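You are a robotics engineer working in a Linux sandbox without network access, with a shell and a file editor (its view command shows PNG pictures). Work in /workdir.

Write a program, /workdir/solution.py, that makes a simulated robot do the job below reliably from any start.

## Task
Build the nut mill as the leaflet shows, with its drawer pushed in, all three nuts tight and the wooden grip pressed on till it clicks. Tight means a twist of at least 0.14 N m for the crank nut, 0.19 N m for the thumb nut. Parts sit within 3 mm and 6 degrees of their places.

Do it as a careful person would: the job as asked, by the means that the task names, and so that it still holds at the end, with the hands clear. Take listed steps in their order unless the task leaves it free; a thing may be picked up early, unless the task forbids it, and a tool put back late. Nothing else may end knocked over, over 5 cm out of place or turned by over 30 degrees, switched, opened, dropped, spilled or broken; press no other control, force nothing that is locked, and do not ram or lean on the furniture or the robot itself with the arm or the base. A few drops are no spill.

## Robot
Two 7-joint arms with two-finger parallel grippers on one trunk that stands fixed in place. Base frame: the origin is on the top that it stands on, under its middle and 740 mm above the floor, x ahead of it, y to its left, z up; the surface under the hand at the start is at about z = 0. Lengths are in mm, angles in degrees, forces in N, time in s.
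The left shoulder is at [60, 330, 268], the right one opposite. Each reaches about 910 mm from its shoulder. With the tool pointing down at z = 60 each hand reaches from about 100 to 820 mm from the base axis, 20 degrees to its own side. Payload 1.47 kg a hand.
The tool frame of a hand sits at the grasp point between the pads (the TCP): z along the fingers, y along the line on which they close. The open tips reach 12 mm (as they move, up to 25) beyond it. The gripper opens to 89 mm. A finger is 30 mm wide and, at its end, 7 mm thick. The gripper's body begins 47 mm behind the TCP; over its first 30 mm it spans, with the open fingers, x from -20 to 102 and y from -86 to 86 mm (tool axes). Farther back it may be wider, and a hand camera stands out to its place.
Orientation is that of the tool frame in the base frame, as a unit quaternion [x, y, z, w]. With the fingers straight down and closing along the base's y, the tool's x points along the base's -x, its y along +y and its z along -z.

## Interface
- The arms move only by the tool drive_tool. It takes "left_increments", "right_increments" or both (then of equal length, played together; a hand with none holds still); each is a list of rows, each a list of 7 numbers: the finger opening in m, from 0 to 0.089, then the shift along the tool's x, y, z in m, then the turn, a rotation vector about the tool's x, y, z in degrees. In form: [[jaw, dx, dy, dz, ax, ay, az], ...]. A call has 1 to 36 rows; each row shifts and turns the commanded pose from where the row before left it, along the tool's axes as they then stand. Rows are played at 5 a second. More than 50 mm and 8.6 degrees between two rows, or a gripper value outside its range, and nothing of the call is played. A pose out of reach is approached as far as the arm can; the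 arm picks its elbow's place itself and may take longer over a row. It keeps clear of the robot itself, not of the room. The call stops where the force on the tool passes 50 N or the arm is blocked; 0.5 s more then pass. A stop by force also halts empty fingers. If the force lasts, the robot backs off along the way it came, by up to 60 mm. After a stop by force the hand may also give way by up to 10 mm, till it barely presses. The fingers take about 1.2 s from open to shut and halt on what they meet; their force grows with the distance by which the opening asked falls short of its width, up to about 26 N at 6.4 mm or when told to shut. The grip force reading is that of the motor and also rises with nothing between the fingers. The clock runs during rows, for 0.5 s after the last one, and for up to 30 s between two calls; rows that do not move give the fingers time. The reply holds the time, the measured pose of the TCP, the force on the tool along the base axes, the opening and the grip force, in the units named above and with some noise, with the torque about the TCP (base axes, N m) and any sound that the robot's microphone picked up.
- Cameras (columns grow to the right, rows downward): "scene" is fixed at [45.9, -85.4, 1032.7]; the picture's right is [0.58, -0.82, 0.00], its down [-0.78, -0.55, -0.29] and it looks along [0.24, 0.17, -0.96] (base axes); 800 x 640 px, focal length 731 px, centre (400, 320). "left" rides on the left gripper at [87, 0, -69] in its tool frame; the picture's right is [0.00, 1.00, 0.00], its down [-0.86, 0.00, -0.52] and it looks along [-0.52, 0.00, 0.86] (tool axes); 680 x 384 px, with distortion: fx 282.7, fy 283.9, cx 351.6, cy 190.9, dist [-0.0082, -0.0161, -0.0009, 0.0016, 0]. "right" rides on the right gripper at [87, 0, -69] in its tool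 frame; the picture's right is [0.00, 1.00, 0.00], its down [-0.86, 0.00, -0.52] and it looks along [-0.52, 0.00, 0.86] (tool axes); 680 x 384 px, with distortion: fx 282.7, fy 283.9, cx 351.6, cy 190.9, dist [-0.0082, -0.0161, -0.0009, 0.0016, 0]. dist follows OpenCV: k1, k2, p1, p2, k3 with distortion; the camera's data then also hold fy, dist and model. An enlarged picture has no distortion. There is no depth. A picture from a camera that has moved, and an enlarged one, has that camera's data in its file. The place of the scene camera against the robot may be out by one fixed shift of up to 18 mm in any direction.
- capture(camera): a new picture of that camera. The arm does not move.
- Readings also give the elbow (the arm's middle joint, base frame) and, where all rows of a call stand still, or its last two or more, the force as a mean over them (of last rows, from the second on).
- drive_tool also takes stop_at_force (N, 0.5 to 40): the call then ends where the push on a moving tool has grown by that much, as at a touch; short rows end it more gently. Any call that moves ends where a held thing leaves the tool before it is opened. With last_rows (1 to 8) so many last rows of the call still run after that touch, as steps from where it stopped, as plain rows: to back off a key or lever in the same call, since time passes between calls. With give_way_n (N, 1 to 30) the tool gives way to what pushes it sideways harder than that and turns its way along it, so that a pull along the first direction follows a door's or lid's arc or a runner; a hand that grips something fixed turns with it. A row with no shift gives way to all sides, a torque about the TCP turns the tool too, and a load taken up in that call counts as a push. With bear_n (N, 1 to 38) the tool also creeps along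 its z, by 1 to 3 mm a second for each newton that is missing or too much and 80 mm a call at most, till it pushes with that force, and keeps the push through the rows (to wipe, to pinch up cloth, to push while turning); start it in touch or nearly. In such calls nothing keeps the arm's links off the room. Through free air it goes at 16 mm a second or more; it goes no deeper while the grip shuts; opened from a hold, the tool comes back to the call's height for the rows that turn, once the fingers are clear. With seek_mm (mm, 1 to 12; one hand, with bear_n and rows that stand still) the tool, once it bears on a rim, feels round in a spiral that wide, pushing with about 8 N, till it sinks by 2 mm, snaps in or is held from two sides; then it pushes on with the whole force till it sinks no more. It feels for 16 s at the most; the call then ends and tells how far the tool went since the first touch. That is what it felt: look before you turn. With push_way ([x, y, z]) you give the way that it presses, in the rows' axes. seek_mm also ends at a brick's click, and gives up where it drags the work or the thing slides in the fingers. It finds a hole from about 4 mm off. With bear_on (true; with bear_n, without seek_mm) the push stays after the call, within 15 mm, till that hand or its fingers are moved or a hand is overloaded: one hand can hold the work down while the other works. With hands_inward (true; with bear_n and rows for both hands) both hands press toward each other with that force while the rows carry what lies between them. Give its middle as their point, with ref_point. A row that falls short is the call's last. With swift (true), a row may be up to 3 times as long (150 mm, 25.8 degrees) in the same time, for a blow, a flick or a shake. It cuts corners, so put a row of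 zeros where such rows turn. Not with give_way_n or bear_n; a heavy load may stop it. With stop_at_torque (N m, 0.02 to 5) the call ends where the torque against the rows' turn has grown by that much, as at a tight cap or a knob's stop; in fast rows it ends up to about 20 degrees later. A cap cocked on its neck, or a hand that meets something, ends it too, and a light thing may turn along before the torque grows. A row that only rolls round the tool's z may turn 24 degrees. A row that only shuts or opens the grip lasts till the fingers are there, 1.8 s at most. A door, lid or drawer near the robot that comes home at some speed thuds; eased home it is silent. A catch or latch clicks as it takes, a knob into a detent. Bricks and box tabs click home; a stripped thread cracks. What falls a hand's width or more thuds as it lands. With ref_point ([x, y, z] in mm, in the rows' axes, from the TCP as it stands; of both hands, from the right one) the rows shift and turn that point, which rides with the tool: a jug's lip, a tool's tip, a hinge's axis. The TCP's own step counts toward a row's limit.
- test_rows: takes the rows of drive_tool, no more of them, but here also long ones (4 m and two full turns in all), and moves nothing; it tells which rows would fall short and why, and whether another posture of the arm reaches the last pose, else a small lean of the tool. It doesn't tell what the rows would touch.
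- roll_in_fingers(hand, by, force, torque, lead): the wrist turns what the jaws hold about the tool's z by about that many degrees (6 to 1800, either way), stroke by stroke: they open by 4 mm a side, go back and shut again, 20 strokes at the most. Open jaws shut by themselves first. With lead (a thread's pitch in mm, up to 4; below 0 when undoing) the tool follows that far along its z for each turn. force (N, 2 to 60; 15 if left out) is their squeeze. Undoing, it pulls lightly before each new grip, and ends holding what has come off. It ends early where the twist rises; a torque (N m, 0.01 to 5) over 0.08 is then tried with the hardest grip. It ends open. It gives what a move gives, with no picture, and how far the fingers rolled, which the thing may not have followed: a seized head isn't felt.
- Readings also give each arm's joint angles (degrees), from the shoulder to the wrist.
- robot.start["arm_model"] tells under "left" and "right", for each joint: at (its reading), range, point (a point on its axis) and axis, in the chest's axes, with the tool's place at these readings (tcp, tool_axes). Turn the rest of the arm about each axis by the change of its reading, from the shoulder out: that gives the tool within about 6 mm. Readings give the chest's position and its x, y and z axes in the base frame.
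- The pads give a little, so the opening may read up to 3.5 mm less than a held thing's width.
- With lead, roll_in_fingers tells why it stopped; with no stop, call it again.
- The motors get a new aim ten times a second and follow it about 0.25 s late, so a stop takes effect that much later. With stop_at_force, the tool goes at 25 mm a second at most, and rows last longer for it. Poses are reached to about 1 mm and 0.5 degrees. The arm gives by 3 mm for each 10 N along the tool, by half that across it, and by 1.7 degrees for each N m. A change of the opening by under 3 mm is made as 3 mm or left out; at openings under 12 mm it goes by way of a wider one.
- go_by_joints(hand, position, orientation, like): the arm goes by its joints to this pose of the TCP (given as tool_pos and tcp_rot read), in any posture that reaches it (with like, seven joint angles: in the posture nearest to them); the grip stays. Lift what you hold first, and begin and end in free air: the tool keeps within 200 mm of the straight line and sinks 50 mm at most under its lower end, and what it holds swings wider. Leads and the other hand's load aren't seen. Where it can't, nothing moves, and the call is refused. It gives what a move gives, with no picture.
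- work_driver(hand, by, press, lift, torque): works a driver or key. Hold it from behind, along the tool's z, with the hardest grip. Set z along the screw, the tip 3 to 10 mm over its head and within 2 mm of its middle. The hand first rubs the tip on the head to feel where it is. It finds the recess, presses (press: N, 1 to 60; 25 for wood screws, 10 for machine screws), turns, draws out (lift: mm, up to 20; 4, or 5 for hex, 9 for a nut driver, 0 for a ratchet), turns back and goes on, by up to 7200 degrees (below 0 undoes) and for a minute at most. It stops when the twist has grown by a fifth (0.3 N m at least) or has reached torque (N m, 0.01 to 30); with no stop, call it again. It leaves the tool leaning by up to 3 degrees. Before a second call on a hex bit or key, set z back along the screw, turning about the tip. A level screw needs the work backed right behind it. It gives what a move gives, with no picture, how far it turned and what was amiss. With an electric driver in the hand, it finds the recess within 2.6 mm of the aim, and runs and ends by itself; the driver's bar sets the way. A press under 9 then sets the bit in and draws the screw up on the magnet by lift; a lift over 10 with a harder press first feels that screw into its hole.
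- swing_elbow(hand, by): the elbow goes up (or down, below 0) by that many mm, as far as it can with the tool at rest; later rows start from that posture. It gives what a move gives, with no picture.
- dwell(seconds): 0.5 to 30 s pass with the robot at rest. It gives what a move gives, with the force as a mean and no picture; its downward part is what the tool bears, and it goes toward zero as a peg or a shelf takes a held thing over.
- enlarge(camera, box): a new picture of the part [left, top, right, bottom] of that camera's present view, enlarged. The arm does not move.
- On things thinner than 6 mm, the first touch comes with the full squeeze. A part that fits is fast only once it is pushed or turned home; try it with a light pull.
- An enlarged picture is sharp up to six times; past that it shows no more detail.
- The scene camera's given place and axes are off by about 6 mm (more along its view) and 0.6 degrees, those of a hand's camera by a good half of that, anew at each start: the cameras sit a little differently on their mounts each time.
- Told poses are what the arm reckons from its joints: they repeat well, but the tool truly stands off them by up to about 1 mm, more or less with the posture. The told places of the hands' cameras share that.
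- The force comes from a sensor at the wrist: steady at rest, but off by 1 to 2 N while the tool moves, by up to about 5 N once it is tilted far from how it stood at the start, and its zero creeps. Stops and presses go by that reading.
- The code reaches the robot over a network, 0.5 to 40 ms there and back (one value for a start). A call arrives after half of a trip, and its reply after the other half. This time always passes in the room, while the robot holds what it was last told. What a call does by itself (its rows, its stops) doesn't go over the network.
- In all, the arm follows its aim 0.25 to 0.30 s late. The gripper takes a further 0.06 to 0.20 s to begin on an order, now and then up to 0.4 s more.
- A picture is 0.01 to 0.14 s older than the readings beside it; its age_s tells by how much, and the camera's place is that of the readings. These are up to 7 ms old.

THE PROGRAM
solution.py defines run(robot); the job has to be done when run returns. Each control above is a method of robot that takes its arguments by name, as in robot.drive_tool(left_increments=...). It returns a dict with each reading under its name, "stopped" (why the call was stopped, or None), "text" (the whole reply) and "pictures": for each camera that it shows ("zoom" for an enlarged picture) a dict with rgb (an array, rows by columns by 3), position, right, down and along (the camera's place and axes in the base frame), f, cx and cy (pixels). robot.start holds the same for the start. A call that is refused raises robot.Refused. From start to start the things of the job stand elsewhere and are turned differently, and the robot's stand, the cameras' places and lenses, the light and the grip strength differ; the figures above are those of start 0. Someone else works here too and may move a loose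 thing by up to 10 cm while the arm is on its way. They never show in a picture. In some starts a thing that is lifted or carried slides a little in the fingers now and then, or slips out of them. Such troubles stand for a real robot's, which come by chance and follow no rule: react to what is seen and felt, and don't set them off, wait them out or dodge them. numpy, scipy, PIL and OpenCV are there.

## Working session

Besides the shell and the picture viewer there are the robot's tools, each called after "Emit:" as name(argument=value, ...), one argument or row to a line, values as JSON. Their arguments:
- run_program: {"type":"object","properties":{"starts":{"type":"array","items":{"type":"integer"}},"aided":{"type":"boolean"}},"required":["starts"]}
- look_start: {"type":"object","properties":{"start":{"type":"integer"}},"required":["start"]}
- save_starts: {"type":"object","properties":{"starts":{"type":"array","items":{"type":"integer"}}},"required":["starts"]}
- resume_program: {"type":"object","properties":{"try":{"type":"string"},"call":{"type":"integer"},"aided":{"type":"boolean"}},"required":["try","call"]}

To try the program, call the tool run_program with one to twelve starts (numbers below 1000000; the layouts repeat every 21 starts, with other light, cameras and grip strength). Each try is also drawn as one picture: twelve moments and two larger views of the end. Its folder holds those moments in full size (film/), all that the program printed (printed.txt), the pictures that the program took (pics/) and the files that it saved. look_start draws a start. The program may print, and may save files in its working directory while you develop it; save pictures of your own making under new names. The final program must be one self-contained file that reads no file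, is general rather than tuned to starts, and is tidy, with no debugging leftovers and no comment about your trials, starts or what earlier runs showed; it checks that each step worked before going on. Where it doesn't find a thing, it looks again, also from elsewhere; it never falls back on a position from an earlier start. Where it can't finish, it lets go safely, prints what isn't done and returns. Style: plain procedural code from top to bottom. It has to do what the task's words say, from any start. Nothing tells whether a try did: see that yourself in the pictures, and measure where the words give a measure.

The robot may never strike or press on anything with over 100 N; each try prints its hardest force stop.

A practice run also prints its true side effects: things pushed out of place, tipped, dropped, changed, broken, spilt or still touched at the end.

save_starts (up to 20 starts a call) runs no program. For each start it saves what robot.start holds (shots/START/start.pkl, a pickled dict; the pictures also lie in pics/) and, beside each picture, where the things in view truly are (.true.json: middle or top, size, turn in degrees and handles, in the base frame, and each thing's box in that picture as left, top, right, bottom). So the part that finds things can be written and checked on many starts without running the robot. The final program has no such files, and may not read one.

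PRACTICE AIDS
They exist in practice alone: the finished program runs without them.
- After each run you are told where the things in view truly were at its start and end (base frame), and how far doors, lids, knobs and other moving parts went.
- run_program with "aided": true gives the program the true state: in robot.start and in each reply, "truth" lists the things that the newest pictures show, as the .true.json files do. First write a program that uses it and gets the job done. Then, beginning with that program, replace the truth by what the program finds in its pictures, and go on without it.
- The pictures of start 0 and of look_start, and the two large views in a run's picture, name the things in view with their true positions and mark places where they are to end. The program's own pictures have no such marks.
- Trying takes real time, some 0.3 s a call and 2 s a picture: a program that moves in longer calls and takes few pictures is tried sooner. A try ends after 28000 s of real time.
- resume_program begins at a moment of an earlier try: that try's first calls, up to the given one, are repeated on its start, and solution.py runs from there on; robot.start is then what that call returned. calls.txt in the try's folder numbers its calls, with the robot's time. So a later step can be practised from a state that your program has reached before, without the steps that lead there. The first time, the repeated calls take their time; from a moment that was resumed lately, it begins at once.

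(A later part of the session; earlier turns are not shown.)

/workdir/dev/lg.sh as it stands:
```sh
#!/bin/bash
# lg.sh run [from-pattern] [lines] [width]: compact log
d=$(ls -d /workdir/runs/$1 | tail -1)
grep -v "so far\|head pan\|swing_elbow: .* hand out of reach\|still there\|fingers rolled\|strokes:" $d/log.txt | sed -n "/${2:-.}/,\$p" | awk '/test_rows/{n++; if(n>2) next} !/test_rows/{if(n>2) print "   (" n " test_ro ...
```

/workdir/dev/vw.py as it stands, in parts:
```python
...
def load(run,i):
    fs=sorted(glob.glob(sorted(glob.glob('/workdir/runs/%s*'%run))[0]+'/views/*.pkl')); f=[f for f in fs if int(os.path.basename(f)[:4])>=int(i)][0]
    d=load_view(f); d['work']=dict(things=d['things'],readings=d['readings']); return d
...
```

```bash
cd /workdir; dev/lg.sh '031_start3' 'STEP insert' 70 200
```

```text
STEP insert_drawer 123 MB 296
 plan [3, 0, 2] to [478.5 380.6 0 ] y2.7 t0.0 blockers ['spacer 2']
 measure spacer 2 [451.1 228. 0 ] y0 t0.0 moved [-0.2 0.3 0 ] 0.0 score ['0.73']
#139 gripped spacer 2 t132 [451. 227.4 71.1] h15 F [0.2, -0.4, -0.1] op 19.5
 held spacer 2 [-0.1 -0.3 0 ] 0.66
 slid? spacer 2 [-0.1 -0.1 0 ] [0 0 0] 0.80 [-0.2 0 0.1] [0.1 0 0 ] 0.81 true [-0.6 -0.3 0.1]
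#146 set down spacer 2 short -0.1 t138 [450.2 144.6 71. ] h-16 F [0.1, -0.3, 0.3] op 19.5
 plan [3, 0, 2] to [478.5 380.6 0 ] y2.7 t0.0 blockers []
 measure body [557.2 407.3 0 ] y-5.6 t0.0 moved [-0.3 0.1 0 ] 0 score ['0.63']
#156 dragged 13.8 t155 [498.8 381.7 103.6] h4 F [-2.5, -8.2, 1.7] op 7.4
 measure body [556. 388.7 0 ] y6.3 t0.0 moved [-2.7 4.8 0 ] -9.4 score ['0.67']
 plan [0, 0] to [466.6 378.8 0 ] y6.3 t0.0 blockers []
 measure body [556. 388.1 0 ] y6.4 t0.0 moved [-0.1 -0.6 0 ] 0.1 score ['0.53']
#169 dragged 3.9 t176 [457.5 377. 105.2] h96 F [10.8, 1.0, -0.4] op 7.4
 measure body [515.2 381.9 0 ] y5.4 t0.0 moved [4. -1.2 0 ] -1.0 score ['0.58']
 plan [0] to [470.4 377.7 0 ] y5.4 t0.0 blockers []
 measure body [515.1 381.8 0 ] y5.1 t0.0 moved [-0.1 -0.1 0 ] -0.3 score ['0.55']
#183 dragged 3.2 t197 [415.8 372.2 104.7] h95 F [10.2, 0.0, -1.0] op 7.4
 measure body [473.8 376.2 0 ] y4.7 t0.0 moved [3.4 -1.6 0 ] -0.4 score ['0.55']
 plan [] to [473.8 376.2 0 ] y4.7 t0.0 blockers []
 measure drawer [333.2 84.1 0 ] y47.6 t0.0 moved [0.7 0.1 0 ] 0.2 score ['0.45', '0.43']
#200 gripped drawer t219 [346. 72.7 37. ] h-42 F [-0.1, 0.1, -0.4] op 55.4
 held drawer [0 -0.1 0 ] 0.34
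 peek [-119.6 30.5 -98.6]
 measure body [474.1 376.8 0 ] y4.4 t0.0 moved [0.3 0.6 0 ] -0.3 score ['0.55']
 slid? drawer [0 0 0] [0 0 0] 0.12 [-0.1 0 1.7] [-0.4 3.2 0 ] 0.54 true [0.1 -0.8 2. ]
 slid? drawer [0 -0.1 0.1] [0 0.1 0.1] 0.61 [0 -0.1 0.1] [0.5 0.2 0.1] 0.63 true [7.1 1.2 -0.9]
#214 set down drawer short 0.6 t234 [356. 110.5 38.1] h-30 F [-0.1, 0.1, 0.0] op 55.0
 measure drawer [323.2 129.9 0 ] y-119.6 t0.0 moved [-16.8 9.9 0 ] -179.6 score ['0.43', '0.44']
 measure drawer [339.8 120.3 0 ] y60.5 t0.0 moved [16.6 -9.5 0 ] -179.9 score ['0.32', '0.42']
 measure drawer [340.1 120.4 0 ] y60.4 t0.0 moved [0.2 0.1 0 ] -0.1 score ['0.45', '0.43']
#232 gripped drawer t251 [355.1 111.9 37.6] h-30 F [-0.6, 0.4, 2.2] op 55.4
 held drawer [0 0 0] 0.27
 peek [-119.8 29.8 -99.1]
 measure body [474. 377. 0] y4.3 t0.0 moved [-0.1 0.2 0 ] -0.1 score ['0.55']
 slid? drawer [0 0 0] [0 0 0] 0.52 [0 -0.1 -0.2] [-0.1 0.2 -0.2] 0.54 true [0 -0.8 1. ]
 slid? drawer [0 0 0] [0 0 0] 0.49 [0.1 -0.1 -0.2] [-0.1 0.1 -0.1] 0.50 true [-0.7 -0.6 0.3]
#250 drawer short 1.3 t273 [480.6 293.1 50.4] h-86 F [-0.2, -2.6, 3.5] op 55.0
CHECKPOINT step1 call 252
STEP push_drawer 252 MB 296
MISHAP the fingers do not get before the drawer
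CHECKPOINT mishap255 call 255
STEP make_safe 255 MB 296
STEP survey 257 MB 296
 #322 drive_tool: the left forearm leant on something, up to 24 N
 #322 drive_tool: stopped in row 3 (left hand): the arm was blocked (forearm on something outside); 
MISHAP the left hand was stopped in row 3 (left hand): the arm was blocked (forearm on something outside); 
CHECKPOINT mishap322 call 322
STEP make_safe 322 MB 296
STEP survey 322 MB 296
STEP push_drawer 409 MB 296
MISHAP the fingers do not get before the drawer
CHECKPOINT mishap409 call 409
STEP make_safe 409 MB 296
STEP survey 409 MB 296
STEP push_drawer 498 MB 296
MISHAP the fingers do not get before the drawer
CHECKPOINT mishap498 call 498
STEP make_safe 498 MB 296
STEP survey 498 MB 296
 #567 swing_elbow: the left forearm leant on something, up to 42 N
 #567 swing_elbow: stopped (left hand): the arm was blocked (forearm on something outside); 
 #568 drive_tool: the left forearm leant on something, up to 11 N
STEP push_drawer 585 MB 296
MISHAP the fingers do not get before the drawer
CHECKPOINT mishap585 call 585
STEP make_safe 585 MB 296
STEP park 585 MB 296
STEP park 585 MB 296
```

```bash
cd /workdir; ls runs/031_start3/views | sed -n '20,50p' | tr '\n' ' '; grep -h "measure drawer" runs/0[23]*/log.txt | cut -c1-150 | head -40; cat dev/vw.py
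```

```text
0140.pkl 0144.pkl 0152.pkl 0159.pkl 0163.pkl 0172.pkl 0175.pkl 0186.pkl 0190.pkl 0201.pkl 0206.pkl 0209.pkl 0212.pkl 0219.pkl 0222.pkl 0225.pkl 0233.pkl 0238.pkl 0242.pkl 0249.pkl 0269w.pkl 0276w.pkl 0284w.pkl 0292w.pkl 0300w.pkl 0308w.pkl 0319w.pkl 0333w.pkl 0341w.pkl 0349w.pkl 0357w.pkl    measure drawer [137.8  16.3   0. ] y-121.3 t0.0 moved [ 0.2  0.  -0. ] -0.0 score ['0.47', '0.13']
   measure drawer [380.   70.2  10. ] y-89.9 t0.0 moved [ 0.4  1.3 -0. ] 0.0 score ['0.53']
   measure drawer [135.8 473.   -0. ] y8.8 t0.0 moved [0.6 0.1 0. ] -0.1 score ['0.37', '0.34']
   measure drawer [563.8 580.    0. ] y90.4 t0.0 moved [-1.2  0.   0. ] 0.4 score ['0.42', '0.39']
   measure drawer [471.  555.2   0. ] y119.7 t0.0 moved [-0.7 -0.5  0. ] -0.1 score ['0.42', '0.39']
   measure drawer [469.8 554.3   0. ] y120.4 t0.0 moved [-1.  -0.6  0. ] -0.1 score ['0.42', '0.41']
   measure drawer [470.6 554.9   0. ] y120.2 t0.0 moved [-0.7 -0.7  0. ] -0.0 score ['0.43', '0.41']
   measure drawer [469.4 555.1   0. ] y120.1 t0.0 moved [-0.9 -0.8  0. ] -0.0 score ['0.43', '0.40']
   measure drawer [469.1 555.3  -0. ] y119.9 t0.0 moved [-0.8 -0.5  0. ] -0.0 score ['0.43', '0.40']
   measure drawer [470.2 554.4  -0. ] y120.4 t0.0 moved [-0.6 -0.6  0. ] -0.1 score ['0.45', '0.42']
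   measure drawer [170.   97.7   0. ] y7.5 t0.0 moved [ 0.2  0.4 -0. ] 0.1 score ['0.37', '0.37']
   measure drawer [337.6  42.3  10. ] y-19.9 t0.0 moved [-2.1  3.3  0. ] 0.0 score ['0.09']
   measure drawer [338.6  42.1  10. ] y-20.2 t0.0 moved [-1.   3.1  0. ] 0.0 score ['0.11']
   measure drawer [338.1  42.2  10. ] y-20.4 t0.0 moved [-1.3  3.3  0. ] -0.0 score ['0.10']
   measure drawer [338.7  41.6  10. ] y-20.1 t0.0 moved [-0.9  3.1  0. ] 0.0 score ['0.09']
   measure drawer [339.1  42.1  10. ] y-20.1 t0.0 moved [-0.2  3.   0. ] 0.0 score ['0.11']
   measure drawer [339.1  42.   10. ] y-20.1 t0.0 moved [-0.6  2.7  0. ] -0.0 score ['0.13']
   measure drawer [137.8  16.3  -0. ] y-121.4 t0.0 moved [ 0.1 -0.1 -0. ] -0.1 score ['0.47', '0.13']
   measure drawer [380.  70.  10.] y-90.0 t0.0 moved [ 0.3  1.  -0. ] -0.0 score ['0.57']
   measure drawer [132.8 492.   -0. ] y-171.2 t0.0 moved [-2.4 18.9  0. ] -179.8 score ['0.35', '0.37']
   measure drawer [135.8 473.1   0. ] y8.7 t0.0 moved [  3. -19.   0.] 179.9 score ['0.26', '0.45']
   measure drawer [132.8 492.1   0. ] y-171.3 t0.0 moved [-3. 19.  0.] 179.9 score ['0.34', '0.46']
   measure drawer [135.5 472.5   0. ] y8.6 t0.0 moved [  2.7 -19.6  -0. ] 179.9 score ['0.28', '0.45']
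   measure drawer [132.6 491.8   0. ] y-171.4 t0.0 moved [-2.9 19.3  0. ] -180.0 score ['0.42', '0.44']
   measure drawer [135.8 472.6   0. ] y8.7 t0.0 moved [  3.2 -19.1   0. ] -179.9 score ['0.26', '0.45']
   measure drawer [135.8 471.7   0. ] y8.7 t0.0 moved [ 0.1 -0.9  0. ] -0.0 score ['0.42', '0.41']
   measure drawer [202.4 549.3   0. ] y60.1 t0.0 moved [ 17.4 -10.7   0. ] -179.9 score ['0.44', '0.44']
   measure drawer [186.  558.8  -0. ] y-120.0 t0.0 moved [-16.5   9.5  -0. ] 180.0 score ['0.22', '0.48']
   measure drawer [202.6 549.6   0. ] y60.1 t0.0 moved [16.6 -9.3  0. ] -180.0 score ['0.41', '0.42']
   measure drawer [185.9 559.   -0. ] y-120.1 t0.0 moved [-16.7   9.5  -0. ] 179.8 score ['0.21', '0.52']
   measure drawer [202.6 549.6  -0. ] y60.0 t0.0 moved [16.7 -9.4  0. ] -179.9 score ['0.37', '0.42']
   measure drawer [185.6 558.9  -0. ] y-120.0 t0.0 moved [-17.    9.3   0. ] 180.0 score ['0.23', '0.52']
   measure drawer [202.5 549.4   0. ] y60.1 t0.0 moved [16.9 -9.4  0. ] -179.9 score ['0.39', '0.43']
   measure drawer [185.8 558.8  -0. ] y-119.9 t0.0 moved [-16.7   9.4  -0. ] -180.0 score ['0.27', '0.50']
   measure drawer [185.8 558.9  -0. ] y-119.8 t0.0 moved [ 0.1  0.1 -0. ] 0.0 score ['0.43', '0.42']
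   measure drawer [189.3 559.   -0. ] y150.0 t0.0 moved [-0.7 -1.  -0. ] -0.0 score ['0.44', '0.43']
   measure drawer [205.2 549.7   0. ] y149.7 t0.0 moved [ 0.2 -0.3  0. ] -0.3 score ['0.44', '0.41']
   measure drawer [431.8 241.9  10. ] y-82.3 t0.0 moved [ 0.4 -1.1 -0. ] 0.0 score ['0.56']
   measure drawer [242.5 517.2  -0. ] y1.0 t0.0 moved [  0.  -18.6  -0. ] 179.8 score ['0.40', '0.41']
   measure drawer [242.3 536.6  -0. ] y-179.1 t0.0 moved [-0.2 19.4 -0. ] 179.9 score ['0.30', '0.36']
"""vw.py run cols width id[:names]... : montage of saved views with overlays (run = 029 or 029_start1)"""
exec(open('/workdir/dev/rig.py').read())
sys.path.insert(0,'/workdir/dev'); from mont import mont
def load(run,i):
    fs=sorted(glob.glob(sorted(glob.glob('/workdir/runs/%s*'%run))[0]+'/views/*.pkl')); f=[f for f in fs if int(os.path.basename(f)[:4])>=int(i)][0]
    d=load_view(f); d['work']=dict(things=d['things'],readings=d['readings']); return d
if __name__=='__main__':
    ims=[]
    for a in sys.argv[4:]:
        i,*names=a.split(':'); d=load(sys.argv[1],i); w=d['work']
        names=list(w['things']) if names==['all'] else [n.replace('_',' ') for n in names]
        im=draw(d['view'],[(shape_of(n),pose_of(w,n)) for n in names if n in w['things'] and len(shape_of(n)['edges'])]); cv2.putText(im,str(d['view']['id']),(5,25),0,.9,(0,255,255),2); ims.append(im)
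    mont(ims,'/workdir/dev/m.png',int(sys.argv[2]),int(sys.argv[3]),1)
```

```bash
cd /workdir; python dev/vw.py 031_start3 3 500 190 219 222 225 201:drawer 249:drawer; python - <<'E'
import json,glob
d=json.load(open(glob.glob('/workdir/shots/3/pics/*scene*.true.json')[0])); print([o for o in d if 'drawer' in o['name']])
E
```

```text
Traceback (most recent call last):
  File "<stdin>", line 2, in <module>
TypeError: string indices must be integers, not 'str'
```

View /workdir/dev/m.png

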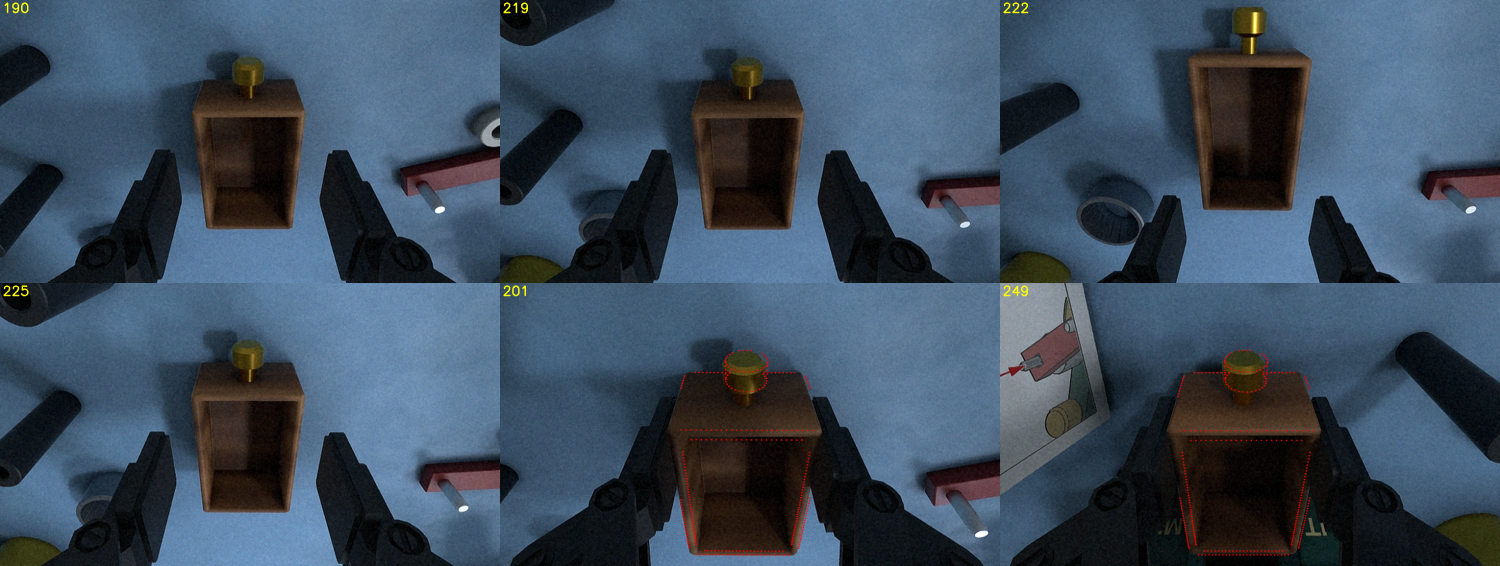

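```bash
cd /workdir; grep -h -B2 "dragged" runs/031*/log.txt | cut -c1-220 | head -50; grep -h "pushed \|drawer at\|drawer short" runs/0[23]*/log.txt | cut -c1-150; grep -h "slid?" runs/031*/log.txt | sed -e 's/\[ */[/g' -e 's/  */ /g' | cut -c1-130 | awk 'NR%1==0' | head -70
```

```text
   plan [4] to [413.4 450.   -0. ] y-99.1 t0.0 blockers []
   measure body [389.8 449.1  -0. ] y-77.7 t0.0 moved [-0.2  0.3 -0. ] 0.0 score ['0.58']
#148 dragged 15.7 t146 [406.6 510.5 103.9] h92 F [5.3, 0.4, 0.0] op 7.5 cpu37
--
   plan [4] to [430.9 448.9  -0. ] y-110.8 t0.0 blockers []
   measure body [407.8 452.7  -0. ] y-89.4 t0.0 moved [ 0.1  0.1 -0. ] 0.1 score ['0.63']
#260 dragged 2.4 t226 [449.6 506.1 103.7] h81 F [-6.6, 5.1, 0.0] op 7.5 cpu44
--
   plan [3, 0, 2] to [478.5 380.6   0. ] y2.7 t0.0 blockers []
   measure body [557.2 407.3   0. ] y-5.6 t0.0 moved [-0.3  0.1  0. ] -0.0 score ['0.63']
#156 dragged 13.8 t155 [498.8 381.7 103.6] h4 F [-2.5, -8.2, 1.7] op 7.4 cpu36
--
   plan [0, 0] to [466.6 378.8   0. ] y6.3 t0.0 blockers []
   measure body [556.  388.1   0. ] y6.4 t0.0 moved [-0.1 -0.6  0. ] 0.1 score ['0.53']
#169 dragged 3.9 t176 [457.5 377.  105.2] h96 F [10.8, 1.0, -0.4] op 7.4 cpu37
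--
   plan [0] to [470.4 377.7  -0. ] y5.4 t0.0 blockers []
   measure body [515.1 381.8   0. ] y5.1 t0.0 moved [-0.1 -0.1  0. ] -0.3 score ['0.55']
#183 dragged 3.2 t197 [415.8 372.2 104.7] h95 F [10.2, 0.0, -1.0] op 7.4 cpu39
#170 drawer short -0.5 t174 [316.1  69.6  48.8] h0 F [0.0, 0.6, -0.2] op 55.1 cpu36
#176 pushed [ -0.4 -87.4  45.7] y90.0 t179.7 t185 [311.6  69.5  45.7] h0 F [-0.6, 0.3, 0.5] op 0.0 cpu36
   drawer at [ -1.3 -19.1  10. ] y0.0 t0.0
#283 set down drawer short 7.1 t265 [172.  566.8  37.7] h150 F [-0.7, 0.1, 0.3] op 54.7 cpu45
#290 set down drawer short 13.6 t277 [203.9 610.6  42.9] h-0 F [0.8, 0.4, -0.4] op 54.7 cpu46
#297 set down drawer short 13.5 t288 [481.6 561.8  42.3] h30 F [-0.2, -0.4, -1.4] op 54.7 cpu47
#303 set down drawer short 15.1 t294 [477.  611.2  42.3] h30 F [0.3, 0.0, -1.4] op 54.7 cpu47
#309 set down drawer short 11.0 t301 [526.1 586.7  38.1] h30 F [0.2, -0.2, -1.1] op 54.7 cpu48
#316 set down drawer short 13.3 t313 [184.2 516.9  38.9] h150 F [-0.8, -0.6, -1.0] op 54.7 cpu48
#325 set down drawer short 0.4 t329 [575.8 580.2  35.2] h0 F [0.9, 0.3, -0.7] op 54.7 cpu49
#357 set down drawer short 0.3 t382 [485.3 563.7  36.6] h30 F [0.0, 0.2, 1.6] op 54.7 cpu51
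#476 set down drawer short 1.1 t476 [485.5 563.7  37.1] h30 F [0.4, 0.2, 0.8] op 54.7 cpu58
#600 set down drawer short 0.4 t574 [485.6 563.6  36.5] h30 F [0.4, 0.4, 1.2] op 54.7 cpu66
#725 set down drawer short 0.9 t674 [483.9 563.8  36. ] h30 F [0.5, 0.1, 1.6] op 54.7 cpu73
#850 set down drawer short 1.2 t773 [483.2 563.7  36.8] h30 F [-0.2, 0.4, 1.7] op 54.7 cpu80
#974 set down drawer short 1.4 t873 [485.  562.9  36. ] h30 F [0.2, 0.1, 1.8] op 54.7 cpu88
#1101 set down drawer short 0.7 t975 [484.7 564.   36.8] h30 F [1.0, 0.4, 1.8] op 54.7 cpu96
#127 set down drawer short 3.4 t130 [436.1 330.4  37. ] h0 F [-0.1, 0.1, -0.1] op 54.7 cpu36
#133 set down drawer short 3.5 t136 [451.4 411.   37. ] h0 F [-0.3, 0.7, 0.8] op 54.7 cpu36
#139 set down drawer short 3.6 t147 [174.5  76.7  37.1] h-60 F [0.0, 0.2, 0.9] op 54.7 cpu37
#145 set down drawer short 4.0 t153 [199.  121.1  37.4] h-60 F [-0.2, 0.1, 0.9] op 54.7 cpu37
#157 set down drawer short 3.5 t171 [437.1 330.6  37.1] h0 F [-0.4, -0.1, 0.7] op 54.7 cpu39
#163 set down drawer short 3.5 t177 [452.2 410.4  37. ] h-0 F [-0.4, -0.1, 0.7] op 54.7 cpu39
#169 set down drawer short 3.7 t188 [174.9  76.   37.1] h-60 F [0.1, 0.0, 0.8] op 54.7 cpu40
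#175 set down drawer short 3.7 t195 [199.5 121.3  37.2] h-60 F [-0.4, -0.4, 0.9] op 54.7 cpu41
#181 set down drawer short 3.5 t206 [481.9 305.5  37. ] h0 F [-0.2, 0.0, 0.7] op 54.7 cpu41
#187 set down drawer short 3.6 t213 [386.7 315.6  37.1] h0 F [0.0, 0.0, 0.7] op 54.7 cpu42
#193 set down drawer short 3.4 t220 [512.  266.3  36.9] h0 F [0.3, -0.1, 0.4] op 54.7 cpu43
#286 drawer short -0.0 t287 [317.2 -23.   40.1] h-110 F [-0.2, -0.4, 0.4] op 88.7 cpu53
#292 pushed [  0.4 -86.8  46.3] y-89.9 t179.9 t298 [316.6 -24.   46.3] h-110 F [-0.2, -0.3, 0.3] op 0.0 cpu53
#383 pushed [  0.4 -85.6  46.5] y-90.2 t179.8 t372 [317.8 -22.   46.5] h-110 F [0.2, -0.1, 0.2] op 0.0 cpu63
#472 pushed [  0.7 -85.6  46.1] y-90.0 t179.9 t442 [318.2 -22.4  46.1] h-110 F [0.1, -0.3, 0.4] op 0.0 cpu71
#563 pushed [ -1.2 -85.5  46.2] y-89.7 t179.7 t514 [316.1 -21.7  46.2] h-110 F [0.1, -0.3, 0.3] op 0.0 cpu80
#652 pushed [ -0.  -85.9  46.5] y-90.0 t180.0 t584 [317.5 -22.2  46.5] h-110 F [0.1, -0.1, 0.3] op 0.0 cpu89
#744 pushed [ -0.3 -85.   45.6] y-89.9 t179.7 t658 [317.4 -21.4  45.6] h-110 F [0.1, -0.2, 0.3] op 0.0 cpu97
#199 drawer short -0.2 t197 [316.7  69.3  48.2] h0 F [-0.1, 0.5, 0.0] op 54.8 cpu36
#205 pushed [ -0.5 -87.4  45.5] y89.9 t179.8 t208 [311.8  69.6  45.5] h0 F [-4.2, -0.3, 1.7] op 0.0 cpu36
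   drawer at [ -1.  -19.2  10. ] y-0.0 t0.0
#230 set down drawer short -0.1 t247 [170.7 567.7  41.6] h150 F [-0.3, -0.3, 0.9] op 55.0 cpu41
#304 set down drawer short -0.0 t352 [198.4 575.   36.1] h60 F [-0.2, 0.3, 1.5] op 54.7 cpu47
#336 set down drawer short 1.5 t394 [213.5 563.9  40.7] h60 F [-0.1, 0.3, 1.7] op 54.7 cpu49
#365 drawer short -0.5 t434 [368.6 234.8  49.2] h-173 F [0.0, 0.5, 0.2] op 54.7 cpu51
#373 pushed [ -0.  -87.7  45.6] y89.8 t179.6 t451 [363.6 234.5  45.6] h7 F [-3.0, -0.9, 0.8] op 0.0 cpu52
   drawer at [  1.1 -19.3  10. ] y0.0 t0.0
#139 set down drawer short 0.4 t131 [224.2 634.6  36.7] h60 F [0.2, -0.4, 0.7] op 55.1 cpu36
#294 drawer short 1.3 t268 [352.9 473.9  48.8] h164 F [-0.5, -0.5, -1.0] op 54.9 cpu46
#300 pushed [  0.2 -88.6  45. ] y90.0 t179.7 t284 [348.8 475.4  45. ] h-16 F [-1.7, 0.2, -0.1] op 0.0 cpu47
   drawer at [  0.8 -19.   10. ] y0.0 t0.0
#214 set down drawer short 0.6 t234 [356.  110.5  38.1] h-30 F [-0.1, 0.1, 0.0] op 55.0 cpu41
#250 drawer short 1.3 t273 [480.6 293.1  50.4] h-86 F [-0.2, -2.6, 3.5] op 55.0 cpu44
 slid? bush [0. 0. 0.] [0. 0. -0.] 0.75 [-2. -0.1 1.9] [-0.4 -1.6 0. ] 0.75 true [-0.1 0.2 -0.7]
 slid? collar [-0. 0.1 0. ] [0. 0. -0.] 0.77 [-1.3 0.1 1.5] [0.8 -3.5 -0. ] 0.79 true [-0.2 -0.6 0.2]
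 slid? drawer [-0. -0. -0.] [-0. 0.1 -0. ] 0.69 [-0. 0.1 -0.2] [-0.6 0. -0.1] 0.70 true [0.4 0. 0.2]
 slid? drawer [-0. -0. 0.] [0. 0.1 -0. ] 0.50 [0.1 -0. -0.1] [0.1 0.2 0.1] 0.50 true [1. -0.1 -0. ]
 slid? ring [0. -0. -0.] [-0. -0. 0.] 0.78 [0. -0. -0.] [-0. -0. -0.] 0.78 true [-0.5 -0.1 -0. ]
 slid? shaft [-0. 0. -0.] [0.1 0. 0. ] 0.48 [0. -0.1 -0.1] [0.2 0. 0. ] 0.49 true [0.3 0.2 -0. ]
 slid? hopper [0.1 0. 0. ] [0. -0. 0.] 0.78 [0.2 0.1 -0. ] [-0.1 -0.3 -0.1] 0.78 true [0.3 0.2 0.8]
 slid? spacer 1 [0. 0.1 0. ] [0. 0. -0.] 0.73 [0.1 0.1 -0. ] [-0. -0. -0.] 0.73 true [0.1 -0.2 -0.4]
 slid? spacer 2 [0. -0.1 0. ] [-0. 0. 0.] 0.49 [0.8 0.2 -0.7] [-0.3 0.1 0. ] 0.52 true [0.5 -0.2 0.1]
 slid? spacer 2 [-0. 0. -0.] [-0. -0. -0.] 0.48 [0.1 0.3 -0.3] [-0.3 -0.4 -0. ] 0.56 true [-0.2 0. -0. ]
 slid? spacer 2 [-0. 0. -0.] [-0. 0. 0.] 0.51 [0.1 -0. -0.4] [-0.2 -0. 0. ] 0.53 true [-0.2 0.2 -0.2]
 slid? bar [0. 0.1 0. ] [0. 0. -0.1] 0.67 [0.2 0.1 -0.2] [0. 0.2 -0.2] 0.67 true [-0.4 -0.4 -0.7]
 slid? thumb nut 1 [-0. -0. -0.] [-0. -0. -0.] 0.83 [-0.4 -0.1 0.3] [0.3 -0.4 0.1] 0.84 true [0.6 -0.4 -0.3]
 slid? thumb nut 1 [0. -0. 0.] [0. -0. 0.] 0.76 [-6.9 -0.2 5.7] [0.4 -6. -0. ] 0.48 true [0.3 -0.4 -0.4]
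 slid? thumb nut 2 [0. -0. 0.] [0. 0. 0.] 0.71 [0. 0. 0.1] [-0.1 0.3 0. ] 0.72 true [-0. -0.3 -0.3]
 slid? bush [-0. -0. -0.] [-0. -0. -0.] 0.60 [-5.4 -0. 5. ] [-0.3 -3.8 0. ] 0.53 true [-0. 0.1 0.1]
 slid? collar [-0. -0. -0.] [0. -0. 0.] 0.79 [-0.1 -0. 0.1] [0. -0.1 0. ] 0.79 true [-0.3 0.5 -0.2]
 slid? crank [0. -0.1 -0.1] [0. -0.1 0.1] 0.78 [0. -0.1 -0. ] [0.1 -0.1 0. ] 0.79 true [0.4 -0.3 -1.1]
 slid? crank [-0. -0.1 -0.1] [0. -0.1 0. ] 0.64 [0.1 -0. 0. ] [-0.4 -0.5 -0.2] 0.66 true [0.3 -0.1 -0.5]
 slid? spacer 1 [-0. -0. -0.] [0. -0. 0.] 0.85 [-0.3 -0. 0.2] [0. -0. -0.] 0.86 true [0.4 0.6 -0.2]
 slid? collar [-0.1 0. -0.1] [-0. 0.1 0. ] 0.67 [-0.2 0.1 0.1] [-0.4 0.4 -0.1] 0.69 true [-0.3 -0.9 -0.2]
 slid? crank nut [-0. -0. 0.] [0. 0. 0.] 0.69 [-3.6 -0. 2.9] [0.2 -2.8 -0. ] 0.62 true [0. -0.5 -0.2]
 slid? drawer [0. -0. -0.] [0. 0. -0.] 0.54 [7.3 -0.1 -13.7] [-0.3 -11.1 0.1] 0.52 true [4.7 1.7 2.4]
 slid? hopper [-0. -0. -0.1] [-0. -0.1 -0. ] 0.78 [-0.2 0. 0.1] [-0. -0.3 -0. ] 0.79 true [-0.5 -0.5 0.7]
 slid? drawer [0. -0. -0.1] [-0. -0. 0.1] 0.77 [0. -0. -0.1] [0. -0.1 0.1] 0.77 true [7.2 1.1 -0.6]
 slid? drawer [0. 0.1 0. ] [0. -0. 0.] 0.14 [2.3 0. 5.2] [0.1 5.7 0.1] 0.53 true [3.7 -0.8 5.9]
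 slid? drawer [0. -0.1 0.1] [-0. 0. -0.1] 0.61 [-0.4 -0.1 0.5] [-0.2 0. -0.1] 0.65 true [7.8 1.6 0.2]
 slid? drawer [0. 0.1 -0.1] [0. -0. 0.] 0.49 [-0.1 0.1 -0.2] [-0.1 -0.4 0.1] 0.49 true [2.5 -1.2 -1.3]
 slid? drawer [0. 0.1 -0.1] [0. -0. 0.] 0.46 [0.1 0.1 -0.4] [0.1 -0.3 0. ] 0.51 true [2.9 -1.8 -0.3]
 slid? ring [0. 0. -0.] [-0. -0. 0.] 0.78 [0.1 0. -0.1] [-0.1 0. 0. ] 0.78 true [0.3 0.1 -0.4]
 slid? shaft [-0. 0.1 -0. ] [0. -0. 0.] 0.60 [0.1 0.1 -0.2] [0. -0.2 0.1] 0.60 true [-0.6 0.8 -0.2]
 slid? hopper [0. -0. -0.] [0. -0. 0.] 0.75 [-0. 0. -0.1] [-0.2 -0.5 -0.1] 0.79 true [0. -0.2 -0.1]
 slid? spacer 1 [0.1 0.1 0. ] [-0. 0. 0.] 0.83 [0.1 0.1 0. ] [-0.1 0.2 0. ] 0.84 true [0.6 -0.1 0.1]
 slid? spacer 2 [0. -0.1 0. ] [0.1 -0.1 0. ] 0.75 [-0.1 -0.2 0.1] [0.4 -0.1 -0. ] 0.80 true [-0.5 -0.1 -0.1]
 slid? bar [-0. -0. 0.] [0. 0.1 0.1] 0.71 [0.1 -0. -0.3] [0.2 0.3 0.2] 0.73 true [0.5 -0.7 0.2]
 slid? thumb nut 1 [-0. -0. -0.] [0. -0. 0.] 0.82 [-0. -0. -0.1] [0.1 -0.1 0. ] 0.82 true [0.1 0.1 -0.2]
 slid? thumb nut 2 [0. -0. -0.] [0. -0. -0.] 0.91 [-0.4 0. 0.4] [0. -0.2 -0. ] 0.91 true [-0.6 0.6 0.4]
 slid? thumb nut 2 [-0. 0. 0.] [-0. 0. -0.] 0.85 [-0.2 0. 0.1] [-0.1 -0.1 -0. ] 0.85 true [0.3 0.4 -0.1]
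 slid? bush [-0. 0. -0.] [0. -0. -0.] 0.69 [-4. 0.1 3.5] [-0.1 -3.2 0. ] 0.66 true [0.3 0. -0.6]
 slid? collar [0. -0. -0.] [-0. -0. 0.] 0.87 [0. -0. -0.] [-0. -0.1 0. ] 0.87 true [-0.2 0.3 -0.4]
 slid? crank [-0.1 -0.1 0.1] [-0. 0.1 -0. ] 0.73 [-0.1 -0.1 0.2] [-0.1 0. -0. ] 0.72 true [0.1 0.5 -0.4]
 slid? crank nut [0. 0. 0.] [-0. -0. 0.] 0.81 [-3.4 -0.1 2.8] [-0.1 -3.1 -0. ] 0.64 true [-0.3 -0.2 -0.2]
 slid? drawer [0. 0. 0.] [0. 0.1 -0. ] 0.69 [0. 0.1 0. ] [-0.1 0.1 -0.1] 0.69 true [7.6 1.5 -0.8]
 slid? drawer [-0. -0.1 -0.1] [-0. -0.1 0. ] 0.49 [-0.1 -0.1 -0.1] [-0.1 -0.3 0.1] 0.53 true [3.7 1.9 0.1]
 slid? drawer [0. 0.1 -0.3] [0. -0.2 -0. ] 0.52 [0.2 0.1 -0.6] [0.1 -0.3 -0. ] 0.55 true [3.2 1.1 -0.5]
 slid? ring [-0. -0. 0.] [0. 0. -0.] 0.82 [-0.1 -0. 0.1] [0.1 -0. -0. ] 0.82 true [0.1 -0.2 -0.1]
 slid? shaft [-0.1 0.1 -0.1] [-0.1 0.1 -0. ] 0.57 [-0.1 0.1 0. ] [-0.3 0.2 -0. ] 0.59 true [-0.3 0.5 -0.5]
 slid? hopper [0. 0. 0.] [0. -0. 0.] 0.75 [0. 0. 0.] [0. -0.1 0. ] 0.75 true [-0.1 0.5 0.4]
 slid? spacer 1 [0. 0. 0.] [-0. 0. 0.] 0.76 [-0.1 0. 0.1] [-0. 0.1 -0. ] 0.76 true [-0.2 -0.3 -0.6]
 slid? spacer 2 [0. 0.1 0. ] [-0. 0. -0.] 0.81 [0.1 0.1 -0. ] [-0.1 0. -0. ] 0.81 true [0.4 0.4 -0.1]
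 slid? bar [0.2 0. 0.1] [0. -0.1 0.1] 0.35 [0. 0.1 2.6] [-0.1 -0.2 0.1] 0.78 true [0.3 -0.3 2.3]
 slid? bar [0. 0. -0.1] [0. -0.1 -0.1] 0.70 [0.2 0. -0.4] [-0. 0.1 -0.1] 0.70 true [-0.4 0.5 0.4]
 slid? bar [0. 0.1 0. ] [0. -0. 0.] 0.36 [0.1 0.1 -0.3] [-0. -2.9 0.1] 0.61 true [-0.4 0.5 0.1]
 slid? bar [0. -0. 0.1] [0. 0.1 -0. ] 0.71 [-0.1 0. 0.3] [0.4 -0.1 -0.1] 0.73 true [-0.3 -0.3 0.8]
 slid? bar [0. -0.1 0. ] [-0. -0. 0.] 0.71 [0.1 -0.1 -0.1] [0. 0. 0.] 0.71 true [-0.5 -0.2 0.2]
 slid? thumb nut 1 [-0. 0. -0.] [-0. -0. -0.] 0.77 [-4.6 -0.2 4. ] [-0.5 -3.4 0. ] 0.56 true [-0.3 -0. -0.1]
 slid? thumb nut 2 [-0. 0. -0.] [0. -0. 0.] 0.87 [-1.1 0. 0.9] [0.3 -1.5 0.1] 0.85 true [-0.4 -0.6 -0. ]
 slid? thumb nut 2 [-0. 0. 0.] [-0. 0. -0.] 0.82 [-7.4 -0.3 6.7] [-0. -5.9 -0. ] 0.57 true [-0.8 0.1 0.3]
 slid? bush [-0. 0. -0.] [-0. 0. 0.] 0.82 [-3.4 0.1 3.4] [0.3 -2.5 -0. ] 0.76 true [-0.6 -0.4 0. ]
 slid? spacer 2 [-0.1 -0.1 -0. ] [0. -0. 0.] 0.80 [-0.2 -0. 0.1] [0.1 -0. 0. ] 0.81 true [-0.6 -0.3 0.1]
 slid? drawer [-0. 0. 0.] [0. 0. 0.] 0.12 [-0.1 0. 1.7] [-0.4 3.2 -0. ] 0.54 true [0.1 -0.8 2. ]
 slid? drawer [-0. -0.1 0.1] [-0. 0.1 0.1] 0.61 [0. -0.1 0.1] [0.5 0.2 0.1] 0.63 true [7.1 1.2 -0.9]
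 slid? drawer [-0. 0. -0.] [-0. -0. -0.] 0.52 [0. -0.1 -0.2] [-0.1 0.2 -0.2] 0.54 true [-0. -0.8 1. ]
 slid? drawer [0. -0. -0.] [-0. -0. -0.] 0.49 [0.1 -0.1 -0.2] [-0.1 0.1 -0.1] 0.50 true [-0.7 -0.6 0.3]
```

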